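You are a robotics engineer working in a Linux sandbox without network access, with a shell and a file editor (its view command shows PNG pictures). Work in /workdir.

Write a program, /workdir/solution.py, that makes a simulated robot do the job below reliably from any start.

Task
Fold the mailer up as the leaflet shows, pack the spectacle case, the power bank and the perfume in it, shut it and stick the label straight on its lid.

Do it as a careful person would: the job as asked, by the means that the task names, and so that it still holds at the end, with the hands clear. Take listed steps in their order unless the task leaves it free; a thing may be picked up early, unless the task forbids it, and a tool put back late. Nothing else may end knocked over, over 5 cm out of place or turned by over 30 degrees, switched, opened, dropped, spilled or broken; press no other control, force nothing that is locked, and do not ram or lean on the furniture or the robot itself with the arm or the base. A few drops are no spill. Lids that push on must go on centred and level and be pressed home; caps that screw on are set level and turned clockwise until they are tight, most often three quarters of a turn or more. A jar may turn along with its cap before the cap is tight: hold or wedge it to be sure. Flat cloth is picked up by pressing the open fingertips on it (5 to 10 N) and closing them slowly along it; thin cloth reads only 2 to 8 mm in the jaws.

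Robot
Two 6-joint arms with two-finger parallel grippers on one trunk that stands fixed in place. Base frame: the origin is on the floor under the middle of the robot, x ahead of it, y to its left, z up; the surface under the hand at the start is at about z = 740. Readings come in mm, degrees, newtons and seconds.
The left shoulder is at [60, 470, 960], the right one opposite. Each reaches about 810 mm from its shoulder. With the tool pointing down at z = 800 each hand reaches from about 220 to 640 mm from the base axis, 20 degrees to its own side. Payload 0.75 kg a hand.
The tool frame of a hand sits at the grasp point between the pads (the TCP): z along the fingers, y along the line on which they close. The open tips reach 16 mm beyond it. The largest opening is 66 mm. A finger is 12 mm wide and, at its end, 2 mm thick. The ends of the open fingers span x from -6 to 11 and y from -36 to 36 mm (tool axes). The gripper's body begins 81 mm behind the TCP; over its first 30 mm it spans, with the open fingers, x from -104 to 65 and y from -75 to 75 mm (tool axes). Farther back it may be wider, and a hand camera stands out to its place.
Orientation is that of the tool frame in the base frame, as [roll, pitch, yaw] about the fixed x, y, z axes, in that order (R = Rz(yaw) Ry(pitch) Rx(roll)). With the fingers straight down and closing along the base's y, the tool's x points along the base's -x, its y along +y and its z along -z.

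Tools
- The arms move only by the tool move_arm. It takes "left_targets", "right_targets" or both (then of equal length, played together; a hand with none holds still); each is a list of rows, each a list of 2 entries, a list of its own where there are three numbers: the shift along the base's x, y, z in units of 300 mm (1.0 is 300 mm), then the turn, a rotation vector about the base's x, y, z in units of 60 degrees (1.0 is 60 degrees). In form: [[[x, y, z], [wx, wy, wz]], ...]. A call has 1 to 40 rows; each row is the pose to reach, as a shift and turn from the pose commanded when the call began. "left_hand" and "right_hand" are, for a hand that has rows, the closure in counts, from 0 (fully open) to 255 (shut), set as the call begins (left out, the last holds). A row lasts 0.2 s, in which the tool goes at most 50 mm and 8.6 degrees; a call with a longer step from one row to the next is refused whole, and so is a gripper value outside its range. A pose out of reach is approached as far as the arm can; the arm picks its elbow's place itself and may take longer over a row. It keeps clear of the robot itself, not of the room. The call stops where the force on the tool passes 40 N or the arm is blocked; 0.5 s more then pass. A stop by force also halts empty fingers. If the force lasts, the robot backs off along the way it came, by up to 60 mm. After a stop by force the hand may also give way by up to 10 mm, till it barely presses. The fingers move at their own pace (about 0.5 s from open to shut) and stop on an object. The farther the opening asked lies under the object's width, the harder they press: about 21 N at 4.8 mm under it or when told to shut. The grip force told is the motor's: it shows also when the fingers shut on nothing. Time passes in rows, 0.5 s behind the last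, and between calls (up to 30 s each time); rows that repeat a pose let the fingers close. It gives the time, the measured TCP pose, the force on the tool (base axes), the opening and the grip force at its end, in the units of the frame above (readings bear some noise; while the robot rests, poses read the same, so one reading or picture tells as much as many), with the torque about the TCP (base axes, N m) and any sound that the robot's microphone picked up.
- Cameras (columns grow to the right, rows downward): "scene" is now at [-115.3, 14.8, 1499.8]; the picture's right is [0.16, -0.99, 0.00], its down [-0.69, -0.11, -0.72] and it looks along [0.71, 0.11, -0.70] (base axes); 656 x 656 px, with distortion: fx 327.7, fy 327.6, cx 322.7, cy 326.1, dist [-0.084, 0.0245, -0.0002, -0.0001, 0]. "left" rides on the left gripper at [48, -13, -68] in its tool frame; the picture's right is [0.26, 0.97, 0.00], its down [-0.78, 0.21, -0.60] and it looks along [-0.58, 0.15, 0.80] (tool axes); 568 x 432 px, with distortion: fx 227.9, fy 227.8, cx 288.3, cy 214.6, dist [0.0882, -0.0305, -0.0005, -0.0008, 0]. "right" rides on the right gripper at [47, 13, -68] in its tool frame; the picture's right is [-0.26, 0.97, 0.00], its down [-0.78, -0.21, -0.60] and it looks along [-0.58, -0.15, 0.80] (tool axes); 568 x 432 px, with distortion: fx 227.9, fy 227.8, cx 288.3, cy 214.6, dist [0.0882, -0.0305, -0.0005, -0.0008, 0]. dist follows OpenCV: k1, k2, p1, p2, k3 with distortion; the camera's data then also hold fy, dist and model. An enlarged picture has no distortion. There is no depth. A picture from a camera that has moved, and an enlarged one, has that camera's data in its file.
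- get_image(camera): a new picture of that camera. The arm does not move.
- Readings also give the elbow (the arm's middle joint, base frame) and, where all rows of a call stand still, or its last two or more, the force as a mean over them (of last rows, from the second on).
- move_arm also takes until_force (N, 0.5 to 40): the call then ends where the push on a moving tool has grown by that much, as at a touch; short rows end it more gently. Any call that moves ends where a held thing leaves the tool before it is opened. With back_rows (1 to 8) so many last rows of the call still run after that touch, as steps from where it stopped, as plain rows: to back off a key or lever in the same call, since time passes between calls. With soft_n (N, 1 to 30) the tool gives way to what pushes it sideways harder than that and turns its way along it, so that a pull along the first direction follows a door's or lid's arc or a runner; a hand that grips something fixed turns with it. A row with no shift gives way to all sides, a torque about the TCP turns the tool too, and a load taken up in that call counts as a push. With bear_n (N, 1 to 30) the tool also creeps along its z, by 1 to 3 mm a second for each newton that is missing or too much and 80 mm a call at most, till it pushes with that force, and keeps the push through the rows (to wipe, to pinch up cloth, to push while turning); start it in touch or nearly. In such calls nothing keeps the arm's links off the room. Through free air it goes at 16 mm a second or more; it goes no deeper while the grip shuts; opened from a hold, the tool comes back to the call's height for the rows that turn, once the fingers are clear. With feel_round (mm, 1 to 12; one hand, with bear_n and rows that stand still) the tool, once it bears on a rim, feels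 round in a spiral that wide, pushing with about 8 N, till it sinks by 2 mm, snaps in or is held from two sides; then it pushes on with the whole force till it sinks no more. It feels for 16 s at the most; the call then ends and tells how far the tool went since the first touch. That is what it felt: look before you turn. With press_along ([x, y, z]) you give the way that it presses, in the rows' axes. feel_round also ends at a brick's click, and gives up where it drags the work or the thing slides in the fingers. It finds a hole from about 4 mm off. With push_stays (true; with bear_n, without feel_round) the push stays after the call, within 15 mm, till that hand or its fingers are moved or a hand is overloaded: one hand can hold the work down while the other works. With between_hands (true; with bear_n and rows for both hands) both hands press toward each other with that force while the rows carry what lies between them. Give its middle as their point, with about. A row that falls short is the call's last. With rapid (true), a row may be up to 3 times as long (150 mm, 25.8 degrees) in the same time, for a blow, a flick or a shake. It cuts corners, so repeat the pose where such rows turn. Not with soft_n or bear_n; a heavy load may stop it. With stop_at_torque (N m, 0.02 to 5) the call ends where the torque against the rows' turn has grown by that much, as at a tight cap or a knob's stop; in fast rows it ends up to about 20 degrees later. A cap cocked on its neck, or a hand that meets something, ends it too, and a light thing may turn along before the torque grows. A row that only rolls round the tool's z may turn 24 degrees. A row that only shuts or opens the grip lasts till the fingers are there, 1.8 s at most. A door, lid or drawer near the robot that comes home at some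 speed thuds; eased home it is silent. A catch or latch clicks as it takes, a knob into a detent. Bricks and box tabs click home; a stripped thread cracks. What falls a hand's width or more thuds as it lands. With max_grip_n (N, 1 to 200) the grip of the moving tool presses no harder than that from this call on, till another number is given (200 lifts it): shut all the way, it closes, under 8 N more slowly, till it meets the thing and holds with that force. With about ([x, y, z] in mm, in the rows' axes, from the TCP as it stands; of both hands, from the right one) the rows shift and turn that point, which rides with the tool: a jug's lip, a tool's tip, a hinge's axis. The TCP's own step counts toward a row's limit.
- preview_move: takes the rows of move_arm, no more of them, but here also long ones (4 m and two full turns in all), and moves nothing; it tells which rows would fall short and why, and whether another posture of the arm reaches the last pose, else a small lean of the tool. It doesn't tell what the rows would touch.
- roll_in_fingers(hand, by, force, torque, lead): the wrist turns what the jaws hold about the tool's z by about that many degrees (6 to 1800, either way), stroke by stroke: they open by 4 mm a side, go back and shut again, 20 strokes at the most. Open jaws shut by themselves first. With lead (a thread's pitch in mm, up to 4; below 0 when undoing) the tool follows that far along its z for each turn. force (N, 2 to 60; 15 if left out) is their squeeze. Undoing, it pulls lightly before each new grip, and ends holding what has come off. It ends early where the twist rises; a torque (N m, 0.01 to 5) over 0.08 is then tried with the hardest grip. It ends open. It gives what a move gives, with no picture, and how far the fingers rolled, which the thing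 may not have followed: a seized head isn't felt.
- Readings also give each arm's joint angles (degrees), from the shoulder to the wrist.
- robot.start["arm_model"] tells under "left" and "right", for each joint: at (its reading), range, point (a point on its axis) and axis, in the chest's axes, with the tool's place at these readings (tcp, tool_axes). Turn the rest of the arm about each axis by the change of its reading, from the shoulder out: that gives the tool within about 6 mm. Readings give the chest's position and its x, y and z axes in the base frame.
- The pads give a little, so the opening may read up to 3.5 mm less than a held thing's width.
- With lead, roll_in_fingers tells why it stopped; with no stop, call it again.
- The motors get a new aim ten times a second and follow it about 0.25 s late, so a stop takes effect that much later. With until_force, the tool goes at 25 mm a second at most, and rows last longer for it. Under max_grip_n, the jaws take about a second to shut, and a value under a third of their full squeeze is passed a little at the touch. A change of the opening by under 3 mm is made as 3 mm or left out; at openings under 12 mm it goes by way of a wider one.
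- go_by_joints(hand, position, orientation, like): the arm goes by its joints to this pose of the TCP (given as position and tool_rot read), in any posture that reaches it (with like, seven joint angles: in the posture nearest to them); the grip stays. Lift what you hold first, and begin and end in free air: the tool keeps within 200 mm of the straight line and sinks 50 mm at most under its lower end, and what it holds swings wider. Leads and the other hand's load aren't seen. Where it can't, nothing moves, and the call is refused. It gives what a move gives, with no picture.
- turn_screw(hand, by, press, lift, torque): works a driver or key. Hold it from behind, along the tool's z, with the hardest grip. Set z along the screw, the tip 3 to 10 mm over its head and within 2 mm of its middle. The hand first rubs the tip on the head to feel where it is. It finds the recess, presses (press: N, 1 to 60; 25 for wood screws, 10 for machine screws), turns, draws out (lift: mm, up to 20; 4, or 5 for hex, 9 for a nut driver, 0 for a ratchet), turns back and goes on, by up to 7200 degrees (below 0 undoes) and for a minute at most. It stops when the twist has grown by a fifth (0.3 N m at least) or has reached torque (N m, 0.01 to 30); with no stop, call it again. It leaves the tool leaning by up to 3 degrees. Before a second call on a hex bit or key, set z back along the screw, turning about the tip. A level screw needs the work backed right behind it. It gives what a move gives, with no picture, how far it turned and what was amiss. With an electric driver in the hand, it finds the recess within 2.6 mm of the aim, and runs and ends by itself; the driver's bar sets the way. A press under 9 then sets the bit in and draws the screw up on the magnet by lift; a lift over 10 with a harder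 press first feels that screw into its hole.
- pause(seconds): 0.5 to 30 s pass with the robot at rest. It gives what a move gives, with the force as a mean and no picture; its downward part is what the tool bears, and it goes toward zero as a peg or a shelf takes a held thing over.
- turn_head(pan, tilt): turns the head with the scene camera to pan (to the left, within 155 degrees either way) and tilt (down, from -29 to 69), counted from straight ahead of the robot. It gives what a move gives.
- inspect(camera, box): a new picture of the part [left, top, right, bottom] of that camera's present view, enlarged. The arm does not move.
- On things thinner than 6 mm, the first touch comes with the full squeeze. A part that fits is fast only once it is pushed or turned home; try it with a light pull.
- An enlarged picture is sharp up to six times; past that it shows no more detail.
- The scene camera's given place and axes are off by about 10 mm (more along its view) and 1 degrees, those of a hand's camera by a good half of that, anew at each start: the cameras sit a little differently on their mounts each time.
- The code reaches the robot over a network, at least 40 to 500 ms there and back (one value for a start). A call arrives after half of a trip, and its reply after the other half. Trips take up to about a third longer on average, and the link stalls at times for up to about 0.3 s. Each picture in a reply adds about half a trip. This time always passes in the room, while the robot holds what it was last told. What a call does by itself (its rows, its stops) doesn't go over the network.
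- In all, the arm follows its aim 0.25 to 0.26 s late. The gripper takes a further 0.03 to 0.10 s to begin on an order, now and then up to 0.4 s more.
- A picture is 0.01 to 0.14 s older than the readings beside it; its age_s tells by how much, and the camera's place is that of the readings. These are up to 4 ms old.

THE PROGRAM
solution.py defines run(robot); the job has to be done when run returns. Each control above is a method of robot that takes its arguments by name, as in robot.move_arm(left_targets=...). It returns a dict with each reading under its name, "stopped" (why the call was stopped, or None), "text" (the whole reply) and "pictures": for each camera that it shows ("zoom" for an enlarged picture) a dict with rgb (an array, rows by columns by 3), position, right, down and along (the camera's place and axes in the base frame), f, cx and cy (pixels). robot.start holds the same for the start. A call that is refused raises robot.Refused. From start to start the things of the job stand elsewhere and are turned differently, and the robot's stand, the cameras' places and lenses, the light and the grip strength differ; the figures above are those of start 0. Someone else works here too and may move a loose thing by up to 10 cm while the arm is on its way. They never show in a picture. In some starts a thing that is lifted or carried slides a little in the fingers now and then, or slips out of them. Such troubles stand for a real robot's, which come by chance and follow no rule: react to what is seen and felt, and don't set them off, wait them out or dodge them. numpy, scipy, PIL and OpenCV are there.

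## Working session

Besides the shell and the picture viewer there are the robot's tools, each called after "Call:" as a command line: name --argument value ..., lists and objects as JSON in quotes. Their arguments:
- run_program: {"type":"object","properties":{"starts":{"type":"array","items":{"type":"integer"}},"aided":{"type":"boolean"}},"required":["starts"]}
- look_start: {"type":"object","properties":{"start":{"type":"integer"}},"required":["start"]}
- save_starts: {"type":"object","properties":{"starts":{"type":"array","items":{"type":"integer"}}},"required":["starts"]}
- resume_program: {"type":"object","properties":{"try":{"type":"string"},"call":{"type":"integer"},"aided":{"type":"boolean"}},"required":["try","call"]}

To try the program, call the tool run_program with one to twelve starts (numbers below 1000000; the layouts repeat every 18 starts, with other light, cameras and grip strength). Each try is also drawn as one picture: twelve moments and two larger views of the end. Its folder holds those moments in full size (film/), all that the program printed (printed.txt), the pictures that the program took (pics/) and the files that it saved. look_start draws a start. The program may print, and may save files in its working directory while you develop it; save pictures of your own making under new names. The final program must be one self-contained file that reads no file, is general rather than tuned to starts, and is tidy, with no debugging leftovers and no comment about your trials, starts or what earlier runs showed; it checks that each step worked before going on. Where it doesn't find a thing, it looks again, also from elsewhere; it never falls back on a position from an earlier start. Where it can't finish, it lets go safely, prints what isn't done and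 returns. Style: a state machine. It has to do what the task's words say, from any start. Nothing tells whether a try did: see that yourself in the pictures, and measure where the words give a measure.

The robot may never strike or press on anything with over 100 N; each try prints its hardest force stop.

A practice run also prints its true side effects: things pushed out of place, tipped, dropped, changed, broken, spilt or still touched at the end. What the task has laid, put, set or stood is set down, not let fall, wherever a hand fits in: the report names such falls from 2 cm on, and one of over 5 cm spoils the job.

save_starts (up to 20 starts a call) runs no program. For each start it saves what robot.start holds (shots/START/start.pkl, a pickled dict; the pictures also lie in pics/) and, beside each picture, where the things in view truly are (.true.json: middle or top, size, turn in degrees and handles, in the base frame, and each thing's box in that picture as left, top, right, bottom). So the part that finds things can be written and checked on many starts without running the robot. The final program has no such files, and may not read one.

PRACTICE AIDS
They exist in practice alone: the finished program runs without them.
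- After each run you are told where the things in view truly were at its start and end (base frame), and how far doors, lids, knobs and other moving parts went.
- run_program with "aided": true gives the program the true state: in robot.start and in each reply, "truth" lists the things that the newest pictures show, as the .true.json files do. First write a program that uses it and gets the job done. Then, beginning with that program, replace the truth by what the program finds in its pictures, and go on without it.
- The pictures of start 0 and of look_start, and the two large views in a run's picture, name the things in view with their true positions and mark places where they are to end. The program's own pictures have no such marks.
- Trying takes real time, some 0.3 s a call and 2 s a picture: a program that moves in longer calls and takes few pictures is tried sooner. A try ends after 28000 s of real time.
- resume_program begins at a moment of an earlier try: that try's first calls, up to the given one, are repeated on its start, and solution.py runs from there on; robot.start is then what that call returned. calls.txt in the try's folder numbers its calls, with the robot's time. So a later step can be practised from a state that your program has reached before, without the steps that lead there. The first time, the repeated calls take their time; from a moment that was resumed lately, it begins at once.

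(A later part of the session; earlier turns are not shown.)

View /workdir/pics/v.png

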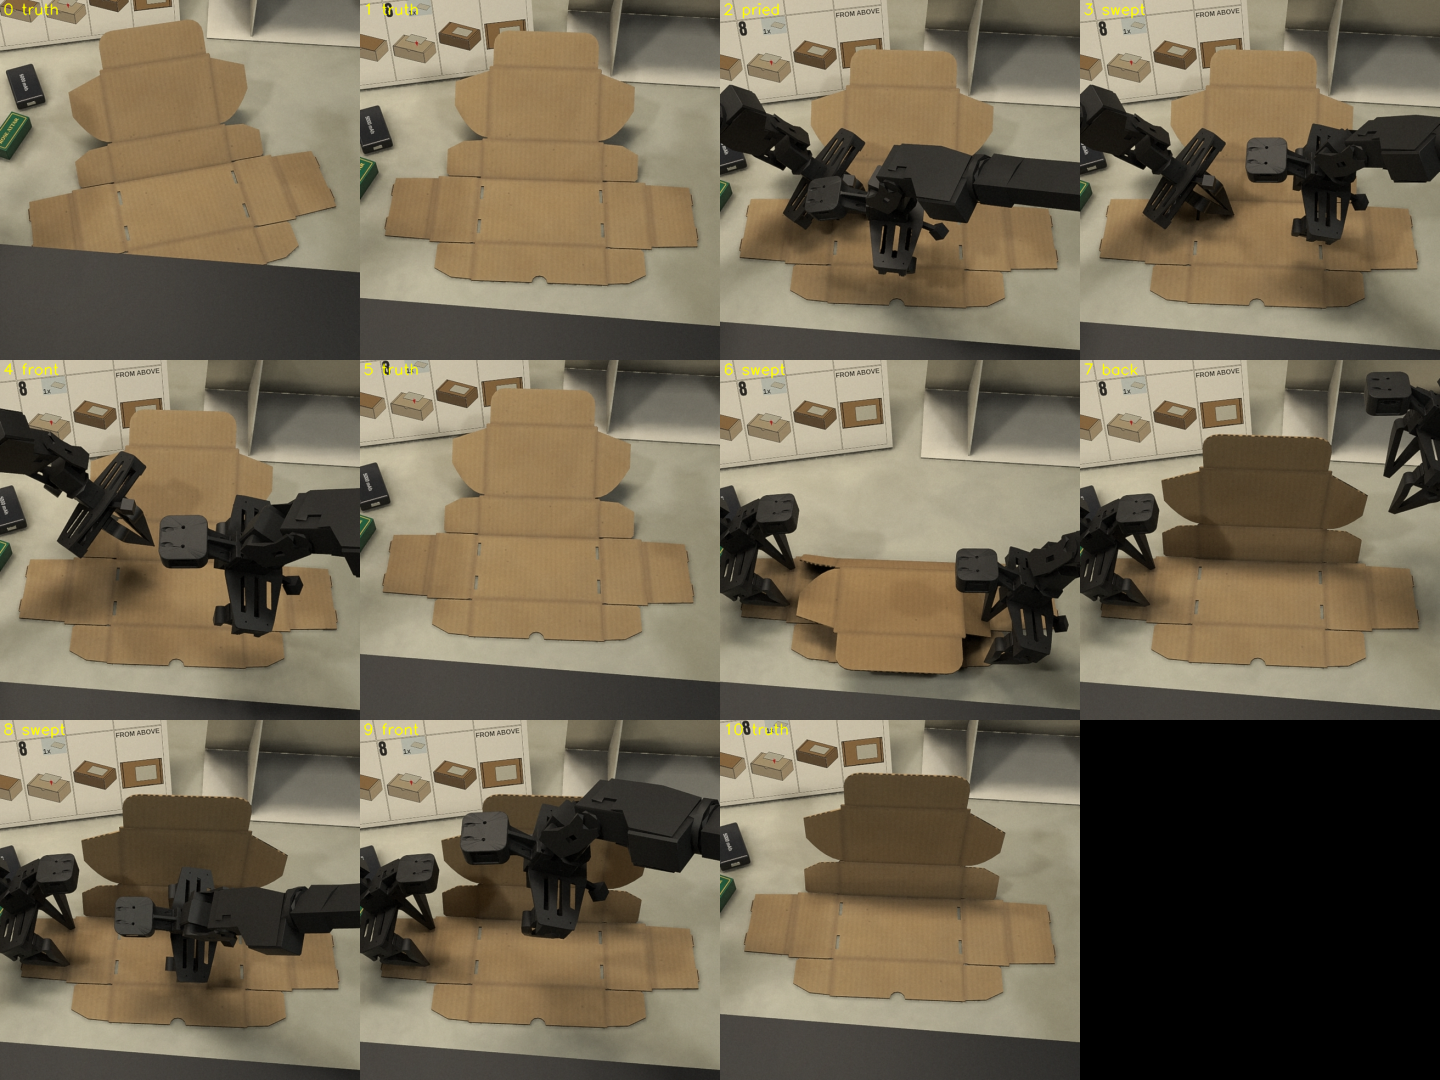

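```bash
cd /workdir; ls; ls dev
```

```text
__pycache__
dev
parts.py
pics
runs
shots
solution.py
start0
summ.py
b.sh
cal.pkl
core.py
d1.py
d2.py
d3.py
dbg.py
dev_st.py
dry.py
e1.py
e10.py
e11.py
e12.py
e13.py
e14.py
e15.py
e16.py
e17.py
e18.py
e19.py
e2.py
e20.py
e21.py
e3.py
e4.py
e5.py
e6.py
e7.py
e8.py
e9.py
fold.py
hand.py
job0.py
lib0.py
mk.sh
model.py
o.sh
opt.py
s.sh
see.py
t1.py
t10.py
t11.py
t12.py
t13.py
t2.py
t3.py
t4.py
t5.py
t6.py
t7.py
t8.py
t9.py
v.py
vis0.py
```

```bash
cd /workdir/dev; cat core.py hand.py
```

```text
"""Folds the mailer, packs it, shuts it and labels it."""
from collections import namedtuple
from itertools import takewhile

import cv2
import numpy as np
from scipy.ndimage import map_coordinates
from scipy.optimize import least_squares
from scipy.spatial.transform import Rotation

HANDS = ("left", "right")
SIDE = {"left": 1, "right": -1}
OTHER = {"left": "right", "right": "left"}
TABLE = 740.0
UP = np.array([0.0, 0.0, 1.0])
DOWN = np.diag([-1.0, 1.0, -1.0])
OPEN, SHUT = 66.0, 0.0


class Trouble(Exception):
    """A step did not work."""


class Halt(Trouble):
    """A move was stopped or fell short."""


# ---------------------------------------------------------------- geometry

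def vec(*values):
    return np.array(values, float)


def unit(v):
    v = np.asarray(v, float)
    return v / np.linalg.norm(v)


def rot(v):
    """Rotation matrix of a rotation vector in degrees."""
    return cv2.Rodrigues(np.radians(np.asarray(v, float)))[0]


def rotvec(R):
    return np.degrees(Rotation.from_matrix(R).as_rotvec())


def Rx(a):
    c, s = np.cos(np.radians(a)), np.sin(np.radians(a))
    return np.array([[1, 0, 0], [0, c, -s], [0, s, c]])


def Ry(a):
    c, s = np.cos(np.radians(a)), np.sin(np.radians(a))
    return np.array([[c, 0, s], [0, 1, 0], [-s, 0, c]])


def Rz(a):
    c, s = np.cos(np.radians(a)), np.sin(np.radians(a))
    return np.array([[c, -s, 0], [s, c, 0], [0, 0, 1]])


def wrap(a, period=360.0):
    return (a + period / 2) % period - period / 2


def leaning(heading, lean, roll=0.0):
    """Tool axes with the fingers leaning from straight down toward a heading; at roll 0 the jaws are level."""
    return Rz(heading) @ Ry(-lean) @ DOWN @ Rz(roll)


def axes(along, closing):
    """Tool axes from the way that the fingers point and the way of the tool's y."""
    z = unit(along)
    y = unit(closing - z * (closing @ z))
    return np.column_stack([np.cross(y, z), y, z])


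# ---------------------------------------------------------------- arms

UPPER_ARM, FOREARM, HAND_LENGTH = vec(59.55, 0, 300), 300.0, 199.75
JOINT_RANGE = np.array([[-175, 175], [-104, 70], [2, 178], [-175, 175], [-105, 126], [-175, 175]], float)
JOINT_LAG = vec(0.1, 0.7, 0.4, 0.2, 0.2, 0.22)       # degrees by which a moving joint trails its command
JOINT_GIVE = vec(0.8, 0.215, 0.27, 0.5, 0.27, 1.0)   # degrees by which it gives for each N m
TIP = vec(0, 0, 16)
Row = namedtuple("Row", "aim q way push command")


def shoulder(hand):
    return vec(60, 470 * SIDE[hand], 960)


def links(hand, q):
    """Elbow, wrist, TCP and tool axes of the ideal arm."""
    s = -SIDE[hand]
    upper = Rz(s * q[0]) @ Ry(q[1])
    fore = upper @ Ry(q[2])
    tool = fore @ Rz(s * q[3]) @ Ry(q[4]) @ Rz(s * q[5])
    elbow = shoulder(hand) + upper @ UPPER_ARM
    wrist = elbow + fore[:, 2] * FOREARM
    return elbow, wrist, wrist + tool[:, 2] * HAND_LENGTH, tool


def solve_joints(hand, p, R, like=None):
    """Joint angles of the ideal arm for a TCP pose, or None where it is too far."""
    s = -SIDE[hand]
    w = p - R[:, 2] * HAND_LENGTH - shoulder(hand)
    out, far, upper = np.hypot(w[0], w[1]), np.linalg.norm(w), np.linalg.norm(UPPER_ARM)
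    if not 60 < far < upper + FOREARM:
        return None
    lift = np.arctan2(out, w[2]) - np.arccos((upper ** 2 + far ** 2 - FOREARM ** 2) / (2 * upper * far))
    fore = np.degrees(np.arctan2(out - upper * np.sin(lift), w[2] - upper * np.cos(lift)))
    turn = np.degrees(np.arctan2(w[1], w[0]))
    pitch = np.degrees(lift - np.arctan2(UPPER_ARM[0], UPPER_ARM[2]))
    M = (Rz(turn) @ Ry(fore)).T @ R
    a, b, c = np.degrees([np.arctan2(M[1, 2], M[0, 2]), np.arccos(np.clip(M[2, 2], -1, 1)),
                          np.arctan2(M[2, 1], -M[2, 0])])
    both = [wrap(vec(s * turn, pitch, fore - pitch, s * (a + flip), b * (1 - flip / 90), s * (c + flip)))
            for flip in (0, 180)]
    return both[0] if like is None else min(both, key=lambda q: np.abs(q - like).sum())


def joint_loads(hand, q, push):
    """Torques (N m) about the joints from the arm's weight, and those that make the fingertips exert a force."""
    elbow, wrist, p, R = links(hand, q)
    s, root = -SIDE[hand], shoulder(hand)
    base = Rz(s * q[0])
    axis = np.array([s * UP, base[:, 1], base[:, 1], s * unit(wrist - elbow),
                     (base @ Ry(q[1] + q[2]) @ Rz(s * q[3]))[:, 1], s * R[:, 2]])
    origin = np.array([root, root, elbow, wrist, wrist, wrist])
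    masses = ((0.8, root + 0.7 * (elbow - root), 2), (0.75, elbow + 0.55 * (wrist - elbow), 3),
              (0.75, wrist + R @ vec(-8, 0, 95), 6))
    weight = sum(-9.81e-3 * kg * np.cross(axis, at - origin)[:, 2] * (np.arange(6) < joints) for kg, at, joints in masses)
    return weight, np.cross(axis, p + R @ TIP - origin) @ push / 1000


class Arm:
    """One arm's readings, its commanded pose and the errors that lie between its readings and the truth."""

    def __init__(self, hand):
        self.hand = hand
        self.errors = np.zeros(17)      # joint zeros (6), shoulder shift (3) and tilt (2), camera shift (3) and turn (3)
        self.way = np.zeros(6)          # the way that each joint went last, -1 to 1
        self.sag = vec(0, 0.17, 0.17, 0.7, 0.6, 0)      # degrees by which a joint sinks for each N m of weight
        self.trim = np.zeros(3)
        self.push = np.zeros(3)         # the force that the fingertips are told to exert
        self.opening = OPEN
        self.read = self.q = self.force = self.gap = self.commanded = self.aim = self.aim_q = None

    def take(self, reply):
        R = Rotation.from_euler("xyz", reply[self.hand + "_tool_rot"], degrees=True).as_matrix()
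        self.read = np.array(reply[self.hand + "_position"], float), R
        told = np.delete(np.array(reply[self.hand + "_joint angles"], float), 2)
        exact = solve_joints(self.hand, *self.read, like=told)
        self.q = exact if exact is not None and np.abs(exact - told).max() < 0.4 else told
        self.force = np.array(reply[self.hand + "_force"], float)
        self.gap = reply[self.hand + "_finger_gap"]

    def pose(self, q=None, errors=None):
        """The true TCP pose at these readings."""
        e = self.errors if errors is None else errors
        p, R = links(self.hand, (self.q if q is None else q) + e[:6])[2:]
        tilt, root = rot([e[9], e[10], 0]), shoulder(self.hand)
        return root + e[6:9] + tilt @ (p - root), tilt @ R

    def point(self, offset=TIP):
        p, R = self.pose()
        return p + R @ offset

    def readings_for(self, p, R, like=None):
        """The joint readings at which the TCP truly has this pose, or None."""
        e, root = self.errors, shoulder(self.hand)
        tilt = rot([e[9], e[10], 0])
        q = solve_joints(self.hand, root + tilt.T @ (p - e[6:9] - root), tilt.T @ R, like)
        return None if q is None else q - e[:6]

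    def command_for(self, q, way, push):
        """The pose to command so that the joints come to these readings."""
        weight, load = joint_loads(self.hand, q, push)
        return links(self.hand, q + way * JOINT_LAG - weight * self.sag + load * JOINT_GIVE)[2:]

    def row_after(self, last, aim, push):
        q = self.readings_for(aim[0] + self.trim, aim[1], last.q)
        if q is None or np.abs(q - last.q).max() > 60 or (np.abs(q - JOINT_RANGE.mean(1)) > np.ptp(JOINT_RANGE, axis=1) / 2 - 2).any():
            raise Trouble(f"the {self.hand} hand does not reach")
        strain = joint_loads(self.hand, q, push - last.push)[1] * JOINT_GIVE
        way = np.clip(last.way + (q - last.q + strain) / 0.25, -1, 1)
        return Row(aim, q, way, push, self.command_for(q, way, push))

    def start_over(self):
        """Aims at where the tool is, as the robot does after a stop."""
        self.commanded, self.aim, self.aim_q = self.read, self.pose(), self.q
        self.way, self.trim, self.push = np.zeros(6), np.zeros(3), np.zeros(3)

    def learn_sag(self):
        """After a move through free air, learns from where the shoulder and the elbow came to rest."""
        weight = joint_loads(self.hand, self.q, np.zeros(3))[0]
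        for joint in (1, 2):
            if abs(self.way[joint]) == 1 and weight[joint] > 2:
                self.sag[joint] += 0.3 * np.clip((self.q - self.aim_q)[joint] / weight[joint], -0.2, 0.2)

    def room(self, p, R):
        """How many degrees the joints keep from their ends and from a straight wrist or elbow."""
        q = self.readings_for(p, R)
        if q is None:
            return -99.0
        return min((q - JOINT_RANGE[:, 0]).min(), (JOINT_RANGE[:, 1] - q).min(), q[4] - 8, q[2] - 18)


def span(a, b, step, turn):
    """How many steps of these sizes lie between two poses."""
    return max(np.linalg.norm(b[0] - a[0]) / step, np.linalg.norm(rotvec(b[1] @ a[1].T)) / turn)


def between(a, b, t, pivot=np.zeros(3)):
    """A pose between two, with a point of the tool on a straight line."""
    return pose_at((a[0] + a[1] @ pivot) * (1 - t) + (b[0] + b[1] @ pivot) * t, rot(rotvec(b[1] @ a[1].T) * t) @ a[1], pivot)


def pose_at(point, R, offset=TIP):
    """The TCP pose that puts a point of the tool at a place."""
    return np.asarray(point, float) - R @ offset, R


class Rig:
    """The robot, moved in true poses."""

    def __init__(self, robot):
        self.robot = robot
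        self.arms = {hand: Arm(hand) for hand in HANDS}
        self.scene_error = np.zeros(6)
        self.scene = None
        self.reply = self.take(robot.start)

    def take(self, reply):
        for arm in self.arms.values():
            arm.take(reply)
        self.reply = reply
        return reply

    def jump(self, hand, pose):
        """Goes to a pose through free air by the joints, after which the commanded pose is known."""
        arm = self.arms[hand]
        q = arm.readings_for(*pose)
        p, R = arm.command_for(q, np.zeros(6), np.zeros(3))
        angles = Rotation.from_matrix(R).as_euler("xyz", degrees=True)
        self.take(self.robot.go_by_joints(hand=hand, position=p.tolist(), orientation=angles.tolist(),
                                          like=np.insert(q, 2, 0).tolist()))
        arm.commanded, arm.aim, arm.aim_q = (p, R), pose, q
        arm.trim, arm.push, arm.way = np.zeros(3), np.zeros(3), np.zeros(6)

    def rows_for(self, paths, pushes, step, turn, pivot):
        """Cuts the paths into rows; a row gives for each hand the aim, its readings, way and push, and the command."""
        rows = [{hand: Row(arm.aim, arm.aim_q, arm.way, arm.push, arm.commanded)
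                 for hand, arm in self.arms.items() if hand in paths}]
        for k in range(max(len(path) for path in paths.values())):
            start = rows[-1]
            goals = {hand: path[min(k, len(path) - 1)] for hand, path in paths.items()}
            push = {hand: pushes[hand][min(k, len(pushes[hand]) - 1)] for hand in paths}
            count = int(np.ceil(max(max(span(start[hand].aim, goal, step, turn), 1,
                                        np.linalg.norm(push[hand] - start[hand].push) / 3)
                                    for hand, goal in goals.items())))
            for t in np.arange(1, count + 1) / count:
                last = rows[-1]
                row = {hand: self.arms[hand].row_after(last[hand], between(start[hand].aim, goal, t, pivot),
                                                       start[hand].push * (1 - t) + push[hand] * t)
                       for hand, goal in goals.items()}
                parts = int(max(span(last[hand].command, row[hand].command, 48, 8.3) for hand in row)) + 1
                rows += [{hand: row[hand]._replace(command=between(last[hand].command, row[hand].command, n / parts))
                          for hand in row} for n in range(1, parts + 1)]
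        return rows[1:]

    def move(self, paths, step=40.0, turn=7.0, rest=0, grip=None, push=None, pivot=TIP, **options):
        """Moves hands along lists of true poses; push gives the force that a hand is to exert, or one for each pose."""
        pushes = {hand: np.atleast_2d((push or {}).get(hand, np.zeros(3))) for hand in paths}
        rows = self.rows_for(paths, pushes, step, turn, pivot)
        rows += rows[-1:] * rest
        for hand, gap in (grip or {}).items():
            self.arms[hand].opening = gap
        while rows:
            count = sum(1 for _ in takewhile(lambda row: all(span(self.arms[hand].commanded, row[hand].command, 1e4, 160) < 1
                                                             for hand in row), rows[:40]))
            call, done, rows = dict(options), rows[:count], rows[count:]
            for hand in paths:
                p0, R0 = self.arms[hand].commanded
                call[hand + "_targets"] = [[((p - p0) / 300).tolist(), (rotvec(R @ R0.T) / 60).tolist()]
                                           for p, R in (row[hand].command for row in done)]
                call[hand + "_hand"] = round(255 * (1 - self.arms[hand].opening / OPEN))
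            reply = self.take(self.robot.move_arm(**call))
            for hand, row in done[-1].items():
                arm = self.arms[hand]
                arm.aim, arm.aim_q, arm.way, arm.push, arm.commanded = row
            if reply["stopped"] or "out of reach" in reply["text"]:
                for arm in self.arms.values():
                    arm.start_over()
                raise Halt(reply["stopped"] or "a hand fell short of its way")

    def by_joints(self, hand, pose):
        """Poses on the way to a pose on which all joints turn evenly."""
        arm = self.arms[hand]
        q = arm.readings_for(*pose)
        if q is None:
            raise Trouble(f"the {hand} hand does not reach")
        count = int(np.abs(q - arm.aim_q).max() / 12) + 1
        return [arm.pose(arm.aim_q + (q - arm.aim_q) * t) for t in np.arange(1, count + 1) / count]

    def go(self, hand, *poses, **options):
        for name in ("grip", "push"):
            if name in options:
                options[name] = {hand: options[name]}
        self.move({hand: list(poses)}, **options)

    def shift(self, hand, by, **options):
        p, R = self.arms[hand].aim
        self.go(hand, (p + by, R), **options)

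    def grip(self, hand, opening, rest=2, **options):
        self.go(hand, self.arms[hand].aim, grip=opening, rest=rest, **options)

    def miss(self, hand, offset=TIP):
        """By how much a point of the tool falls short of its aim."""
        arm = self.arms[hand]
        return arm.aim[0] + arm.aim[1] @ offset - arm.point(offset)

    def settle(self, hand, offset=TIP, within=0.8, tries=3):
        """Trims the command in free air till the point is at its aim."""
        arm = self.arms[hand]
        for _ in range(tries):
            miss = self.miss(hand, offset)
            if np.linalg.norm(miss) < within:
                break
            arm.trim = np.clip(arm.trim + 0.6 * miss, -6, 6)
            self.go(hand, arm.aim, rest=1)

    def look(self, camera, at=None, half=None):
        """A picture of a camera; with a point and a half width, an enlarged one of what lies round that point."""
        if at is None:
            view = View(self.robot.get_image(camera=camera)["pictures"][camera])
        else:
            middle = self.scene.project(at)
            size = half * self.scene.focal[0] / ((at - self.scene.pose[0]) @ self.scene.pose[1][:, 2])
            box = np.clip(np.r_[middle - size, middle + size], 0, self.scene.rgb.shape[0]).astype(int)
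            view = View(self.robot.inspect(camera=camera, box=box.tolist())["pictures"]["zoom"])
        if camera == "scene":
            view.pose = moved(view.told, self.scene_error)
            if at is None:
                self.scene = view
        else:
            arm = self.arms[camera]
            p, R = arm.read
            view.hand, view.q, view.mount = camera, arm.q, (R.T @ (view.told[0] - p), R.T @ view.told[1])
            view.pose = hand_camera(arm, view.q, view.mount)
        return view


# ---------------------------------------------------------------- a hand at the mailer

FINGER = vec(0, 34, 16)     # the tip of the open gripper's working finger


class Hand:
    """A hand at work on the mailer. It is told everything in the mailer's axes, as if it were the left hand."""

    def __init__(self, job, name):
        self.job, self.name, self.rig, self.arm = job, name, job.rig, job.rig.arms[name]
        self.mirror = MIRROR[name]

    def pose(self, point, R, offset=TIP):
        m, box = self.mirror, self.job.box
        return pose_at(box.at(m * point), box.R @ (m[:, None] * R * m), m * offset)

    def where(self, offset=TIP):
        return self.mirror * self.job.box.local(self.arm.point(self.mirror * offset))

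    def go(self, *stops, offset=TIP, push=(0, 0, 0), braced=0.0, grip=None, **options):
        """Leads a point of the tool through stops, each a place and the tool's axes. With braced, the other hand
        pushes back with that share of the level push."""
        paths = {self.name: [self.pose(*stop, offset) for stop in stops]}
        pushes = {self.name: self.job.box.way(self.mirror * np.atleast_2d(push))}
        if braced:
            other = self.rig.arms[OTHER[self.name]]
            paths[other.hand] = [other.aim]
            pushes[other.hand] = pushes[self.name] * vec(-braced, -braced, 0) + UP * other.push[2]
        self.rig.move(paths, pivot=self.mirror * offset, push=pushes, grip=None if grip is None else {self.name: grip},
                      **options)

    def travel(self, *stops, offset=TIP, **options):
        """Goes by the joints to the first stop and straight on through the others."""
        poses = [self.pose(*stop, offset) for stop in stops]
        self.rig.go(self.name, *self.rig.by_joints(self.name, poses[0]), *poses[1:], **options)

    def settle(self, offset=TIP):
        self.rig.settle(self.name, self.mirror * offset)

    def rise(self, height, **options):
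        self.arm.trim = np.zeros(3)
        self.rig.shift(self.name, UP * max(0.0, TABLE + height - self.arm.aim[0][2]), **options)

    def hold(self, x, y, R, z=CARD + 1, force=12.0, grip=SHUT):
        """Presses the fingertips on the card."""
        self.travel(((x, y, z + 80), R), ((x, y, z + 7), R), grip=grip)
        self.go(((x, y, z), R), step=4)
        self.go(((x, y, z), R), push=(0, 0, -force))

    def let_go(self, height=90.0):
        self.rig.shift(self.name, UP * 6, step=6)
        self.rise(height)
```

```bash
cd /workdir/dev; cat see.py model.py job0.py
```

```text
# ---------------------------------------------------------------- pictures

class View:
    """A picture with the place of its camera as told and as believed."""

    def __init__(self, picture):
        self.rgb = picture["rgb"]
        self.focal = vec(picture["f"], picture.get("fy", picture["f"]))
        self.centre = vec(picture["cx"], picture["cy"])
        self.dist = np.array(picture.get("dist", np.zeros(5)), float)
        self.told = np.array(picture["position"], float), np.column_stack([picture[k] for k in ("right", "down", "along")])
        self.pose = self.told
        smooth = cv2.GaussianBlur(self.rgb.astype(np.float32), (0, 0), 0.8)
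        self.light = smooth.mean(-1)
        self.brown = (smooth[..., 0] - smooth[..., 2]) / (smooth[..., 0] + smooth[..., 2] + 40)

    def project(self, points, pose=None):
        """The pixels of points; those far off the camera's axis come out far off the picture."""
        p, R = pose or self.pose
        local = (np.asarray(points, float) - p) @ R
        depth = np.maximum(local[..., 2], 0.05 * np.linalg.norm(local, axis=-1))
        x, y = local[..., 0] / depth, local[..., 1] / depth
        r2, d = np.minimum(x * x + y * y, 3.2), self.dist
        k = 1 + d[0] * r2 + d[1] * r2 * r2
        bent = np.stack([x * k + 2 * d[2] * x * y + d[3] * (r2 + 2 * x * x),
                         y * k + d[2] * (r2 + 2 * y * y) + 2 * d[3] * x * y], -1)
        return self.centre + self.focal * bent

    def on_level(self, pixels, z):
        """Where the rays of pixels meet a height."""
        K = np.array([[self.focal[0], 0, self.centre[0]], [0, self.focal[1], self.centre[1]], [0, 0, 1]])
        flat = cv2.undistortPoints(np.asarray(pixels, float).reshape(-1, 1, 2), K, self.dist)[:, 0]
        rays = np.column_stack([flat, np.ones(len(flat))]) @ self.pose[1].T
        return self.pose[0] + rays * ((z - self.pose[0][2]) / rays[:, 2:])

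    def sample(self, image, points):
        """The values of an image at the pixels of points, NaN outside it."""
        u = self.project(points)
        if image.ndim == 3:
            return np.stack([read(image[..., k], u) for k in range(3)], -1)
        return read(image, u)


def read(image, pixels):
    return map_coordinates(image, [pixels[..., 1], pixels[..., 0]], output=np.float32, order=1, cval=np.nan)


def moved(pose, by):
    """A pose shifted and turned along the base's axes."""
    return pose[0] + by[:3], rot(by[3:]) @ pose[1]


def level_grid(low, high, z, step):
    """Points on a level: rows go along x, columns along y."""
    x, y = np.meshgrid(np.arange(low[0], high[0], step), np.arange(low[1], high[1], step), indexing="ij")
    return np.stack([x, y, np.full(x.shape, float(z))], -1)


def edge_frames(view, points, along, outward, pose=None):
    """The pixels of points on edges, and the way across each edge in the picture."""
    u = view.project(points, pose)
    t = view.project(points + 0.5 * along, pose) - u
    n = np.column_stack([-t[:, 1], t[:, 0]]) / (np.linalg.norm(t, axis=1, keepdims=True) + 1e-9)
    return u, n * np.sign(((view.project(points + 0.5 * outward, pose) - u) * n).sum(1, keepdims=True) + 1e-12)


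def card_edges(view, u, n, reach):
    """Seeks, across each edge, the step from brown card to a pale ground. Gives the pixels and which were found."""
    steps = np.arange(-reach - 6, reach + 6.01, 0.5)
    line = u[:, None] + n[:, None] * steps[None, :, None]
    brown, light = read(view.brown, line), read(view.light, line)
    drop = np.nan_to_num(np.where((light[:, 24:] > 55) & (light[:, :-24] > 45), brown[:, 10:-14] - brown[:, 14:-10], 0))
    steps, rows = steps[12:-12], np.arange(len(u))
    k = np.argmax(drop * (1 - 0.3 * np.abs(steps) / reach), 1)
    before, best, after = (drop[rows, np.clip(k + i, 0, len(steps) - 1)] for i in (-1, 0, 1))
    fine = steps[k] + 0.25 * np.clip((before - after) / (before + after - 2 * best - 1e-9), -1, 1)
    return u + n * fine[:, None], best > 0.035


def fit_outline(view, edges, camera_for, spread, reaches):
    """Finds the values at which edges lie on card edges in a picture; camera_for turns values into a camera pose.

    Gives the values, the root of their information matrix and the number of edge points that agree."""
    points = edges[0]
    values = np.zeros(len(spread))
    for reach in reaches:
        u, n = edge_frames(view, *edges, camera_for(values))
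        found, ok = card_edges(view, u, n, reach)

        def misses(v):
            return np.r_[((view.project(points[ok], camera_for(v)) - found[ok]) * n[ok]).sum(1), 0.5 * v / spread]

        fit = least_squares(misses, values, loss="soft_l1" if reach > 10 else "cauchy", f_scale=max(0.5, reach / 6),
                            max_nfev=12)
        values = fit.x
    information = fit.jac.T @ fit.jac / 0.25
    return values, information, int((np.abs(fit.fun[:-len(spread)]) < 0.8).sum())


# ---------------------------------------------------------------- the flat blank

CARD = 2.8
BLANK = [[(-121.5, 12), (-121.5, 94), (-119.6, 96), (-118, 124), (-104, 148), (-66.5, 148), (-62.3, 144)],
         [(-60.3, 150), (-60.3, 160)], [(-56, 162), (-53, 226), (-44, 226)], [(-18, 226), (18, 226)],
         [(44, 226), (53, 226), (56, 162)], [(62.3, 144), (66.5, 148), (104, 148), (118, 124), (119.6, 98)],
         [(128, 99), (130.5, 104), (137, 112.7), (147, 122.4), (161, 132), (174.5, 140), (211.5, 140), (231, 87.5)],
         [(240, 82), (274, 82), (281, 80.5), (288, 76), (293, 69), (295, 61), (295, 0)]]
SLOTS = [line for x in (-43.5, 18.5) for line in ([(x, 88.3), (x + 25, 88.3)], [(x + 25, 93), (x, 93)])]


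def edges_of(lines, z, step=6.0):
    """Points along lines and their mirror images, with the way along and the way out (to the left of a line)."""
    points, along, outward = [], [], []
    for line in lines:
        for a, b in zip(np.array(line, float), np.array(line[1:], float)):
            count, d = max(1, int(np.linalg.norm(b - a) / step)), unit(b - a)
            for t in (np.arange(count) + 0.5) / count:
                for s in (1, -1):
                    points.append([*((a + t * (b - a)) * [1, s]), z])
                    along.append([d[0], s * d[1], 0])
                    outward.append([-d[1], s * d[0], 0])
    return np.array(points), np.array(along), np.array(outward)


class Place:
    """Where a thing stands on the table: its origin and its turn."""

    def __init__(self, x, y, angle, z=TABLE):
        self.origin, self.angle, self.R = vec(x, y, z), angle, Rz(angle)

    def at(self, *local):
        return self.origin + self.way(*local)

    def way(self, *local):
        return np.asarray(local if len(local) == 3 else local[0], float) @ self.R.T

    def local(self, points):
        return (points - self.origin) @ self.R

    def edges(self, edges):
        return self.at(edges[0]), self.way(edges[1]), self.way(edges[2])

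    def changed(self, by):
        return Place(self.origin[0] + by[0], self.origin[1] + by[1], self.angle + by[2], self.origin[2])

    def camera_seeing(self, other, pose):
        """The camera pose from which this place looks as the other does from the given pose."""
        return self.at(other.local(pose[0])), self.R @ other.R.T @ pose[1]


def find_blank(view):
    """The rough place of the flat blank in a wide picture and how well its shape agrees (up to 1)."""
    step, half = 6.0, 52
    grid = level_grid((-150, -700), (1050, 800), TABLE, step)
    brown, light = view.sample(view.brown, grid), view.sample(view.light, grid)
    seen = np.nan_to_num(light) > 80
    pale = np.percentile(brown[seen], 25)
    card = np.where(seen, np.where((brown > pale + 0.09) & (brown < pale + 0.3), 1, -1), 0).astype(np.float32)
    side = np.array([point for line in BLANK for point in line])
    shape = np.vstack([side, side[::-1] * [1, -1]])
    best = 0.0, None
    for angle in range(-180, 180, 3):
        mask = np.zeros((2 * half + 1,) * 2, np.uint8)
        cv2.fillPoly(mask, [np.round((shape @ Rz(angle)[:2, :2].T)[:, ::-1] / step + half).astype(np.int32)], 1)
        pattern = 2.0 * mask - cv2.dilate(mask, np.ones((9, 9), np.uint8))
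        score = cv2.matchTemplate(card, pattern.astype(np.float32), cv2.TM_CCORR) / np.abs(pattern).sum()
        row, column = np.unravel_index(np.argmax(score), score.shape)
        if score[row, column] > best[0]:
            best = score[row, column], Place(*grid[row + half, column + half, :2], angle)
    return best[1], best[0]


# ---------------------------------------------------------------- calibration

FLAT_EDGES = edges_of(BLANK + SLOTS, CARD)
ARM_SPREAD = vec(3, 3, 3, 3, 3, 3, 6, 6, 6, 0.6, 0.6, 6, 6, 6, 0.6, 0.6, 0.6)
POSE_SPREAD = vec(15, 15, 15, 4, 4, 4)
POSE_FLOOR = vec(0.6, 0.6, 0.6, 0.15, 0.15, 0.15)


def hand_camera(arm, q, mount, errors=None):
    """The true pose of a hand's camera, from the joint readings and its told place on the tool."""
    e = arm.errors if errors is None else errors
    p, R = arm.pose(q, e)
    return p + R @ (mount[0] + e[11:14]), R @ rot(e[14:17]) @ mount[1]


class Sighting:
    """The pose of a hand's camera as measured against the flat blank."""

    def __init__(self, view, blank, reaches):
        by, information, self.count = fit_outline(view, blank.edges(FLAT_EDGES), lambda v: moved(view.pose, v),
                                                  POSE_SPREAD, reaches)
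        self.view, self.blank, self.pose = view, blank, moved(view.pose, by)
        self.weights = np.linalg.cholesky(np.linalg.inv(np.linalg.inv(information) + np.diag(POSE_FLOOR ** 2))).T

    def miss(self, arm, errors, blank):
        p, R = self.blank.camera_seeing(blank, hand_camera(arm, self.view.q, self.view.mount, errors))
        return self.weights @ np.r_[p - self.pose[0], np.degrees(cv2.Rodrigues(R @ self.pose[1].T)[0][:, 0])]


def adjust_arms(arms, sightings, blank, rough):
    """Sets the arms' errors so that all sightings agree. Gives the blank's place and each sighting's miss."""
    def parts(v):
        return {"left": v[:17], "right": v[17:34]}, rough.changed(v[34:])

    def misses(v):
        errors, place = parts(v)
        return np.concatenate([s.miss(arms[s.view.hand], errors[s.view.hand], place) for s in sightings]
                              + [v / np.r_[ARM_SPREAD, ARM_SPREAD, 15, 15, 2]])

    start = np.r_[arms["left"].errors, arms["right"].errors, (blank.origin - rough.origin)[:2], blank.angle - rough.angle]
    fit = least_squares(misses, start, loss="soft_l1", f_scale=2.0, max_nfev=10)
    errors, place = parts(fit.x)
    for hand in HANDS:
        arms[hand].errors = errors[hand]
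    return place, np.sqrt((fit.fun[:-37].reshape(-1, 6) ** 2).mean(1))


# ---------------------------------------------------------------- the mailer's panels

# Each panel of the left half: its parent, the flat way from its crease outward, the crease's distance that way, and its
# flat outline. Panels whose outline begins on the middle line span both halves.
PANELS = {
    "base": (None, (0, 0), 0, [(-59, 0), (-59, 98), (59, 98), (59, 0)]),
    "front": ("base", (-1, 0), 59, [(-121.5, 0), (-121.5, 95), (-59, 95), (-59, 0)]),
    "back": ("base", (1, 0), 59, [(59, 0), (59, 95), (122, 95), (122, 0)]),
    "lid": ("back", (1, 0), 122, [(122, 0), (122, 86.5), (238.5, 86.5), (238.5, 0)]),
    "tuck": ("lid", (1, 0), 238.5, [(238.5, 0), (238.5, 82), (274, 82), (288, 76), (295, 61), (295, 0)]),
    "front ear": ("front", (0, 1), 95, [(-119.6, 95), (-118, 124), (-104, 148), (-66.5, 148), (-62.3, 144), (-62.3, 95)]),
    "back ear": ("back", (0, 1), 95, [(62.3, 95), (62.3, 144), (66.5, 148), (104, 148), (118, 124), (119.6, 95)]),
    "outer": ("base", (0, 1), 98, [(-60.3, 98), (-60.3, 161), (60.3, 161), (60.3, 98)]),
    "top": ("outer", (0, 1), 161, [(-56, 161), (-56, 168), (56, 168), (56, 161)]),
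    "inner": ("top", (0, 1), 168, [(-56, 168), (-53, 226), (53, 226), (56, 168)]),
    "wing": ("lid", (0, 1), 86.5, [(126, 86.5), (128, 99), (137, 112.7), (161, 132), (174.5, 140), (211.5, 140), (231, 87.5)]),
}
MIRROR = {"left": vec(1, 1, 1), "right": vec(1, -1, 1)}


def folded(panel, angles, points):
    """Where flat points (x, y, z) of a panel of the left half lie with the creases at these angles."""
    points = np.asarray(points, float)
    while panel != "base":
        parent, (x, y), distance, _ = PANELS[panel]
        crease = vec(x * distance, y * distance, CARD / 2)
        points = crease + (points - crease) @ rot(vec(y, -x, 0) * angles.get(panel, 0.0)).T
        panel = parent
    return points


# ---------------------------------------------------------------- the job

# Where each hand looks at the blank from: fingertip x, y, z by the blank's axes; heading, lean and roll of the left hand.
STATIONS = ((70, 90, 170, -60, 10, -90), (40, 120, 130, -90, 40, -90), (-40, 40, 110, -40, 45, -50),
            (130, 60, 120, -130, 40, -130), (20, 20, 100, -90, 25, -150), (-30, 180, 110, -60, 20, -40),
            (150, 10, 110, -70, 35, -80), (0, 200, 100, -100, 45, -110), (-60, 0, 120, -20, 30, -110),
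            (60, 100, 80, -80, 5, -30))


class Setup:
    """Finds the blank and learns from it where the hands and the cameras truly are."""

    def __init__(self, robot):
        self.robot, self.rig = robot, Rig(robot)
        self.arms = self.rig.arms
        self.box = None

    def park(self, *hands):
        self.rig.move({hand: self.rig.by_joints(hand, (vec(270, 440 * SIDE[hand], 1040), DOWN)) for hand in hands},
                      )

    def survey(self):
        for hand in HANDS:
            self.rig.jump(hand, self.arms[hand].pose())
        self.park(*HANDS)
        for pan, tilt in ((5, 56), (25, 50), (-20, 50)):
            self.rig.take(self.robot.turn_head(pan=pan, tilt=tilt))
            self.box, score = find_blank(self.rig.look("scene"))
            if score > 0.5:
                return
        raise Trouble("the flat mailer is not in sight")

    def calibrate(self):
        rig, rough, sightings = self.rig, self.box, []
        for hand in HANDS:
            s, arm, own = SIDE[hand], self.arms[hand], []
            for x, y, z, heading, lean, roll in STATIONS:
                pose = pose_at(self.box.at(x, s * y, z), leaning(s * heading, lean, s * roll))
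                if arm.room(*pose) < 8:
                    continue
                rig.go(hand, *rig.by_joints(hand, pose))
                arm.learn_sag()
                view = rig.look(hand)
                if own:
                    sighting = Sighting(view, self.box, (30, 20, 12, 6, 3, 2) if len(own) < 3 else (12, 6, 3, 2))
                else:
                    sighting = Sighting(view, find_blank(view)[0] or self.box, (45, 30, 20, 12, 6, 3, 2))
                if sighting.count < 40:
                    continue
                own.append(sighting)
                self.box, misses = adjust_arms(self.arms, sightings + own, self.box, rough)
                arm.aim = arm.pose(arm.aim_q)
            if len(own) < 5:
                raise Trouble(f"the {hand} hand's camera does not see the mailer well")
            sightings += own
            self.park(hand)
        say('cal', misses, self.box.origin, self.box.angle, true_mailer())
        for arm in self.arms.values():
            arm.aim = arm.pose(arm.aim_q)
        view = rig.look("scene", self.box.at(90, 0, 0), 290)
        seen = find_blank(view)[0] or self.box
        pose = self.box.camera_seeing(seen, view.pose)
        view.pose = pose
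        by = fit_outline(view, self.box.edges(FLAT_EDGES), lambda v: moved(pose, v), vec(30, 30, 30, 2, 2, 2), (20, 10, 5, 2))[0]
        pose = moved(pose, by)
        rig.scene_error = np.r_[pose[0] - view.told[0], rotvec(pose[1] @ view.told[1].T)]
        rig.scene.pose = moved(rig.scene.told, rig.scene_error)
```

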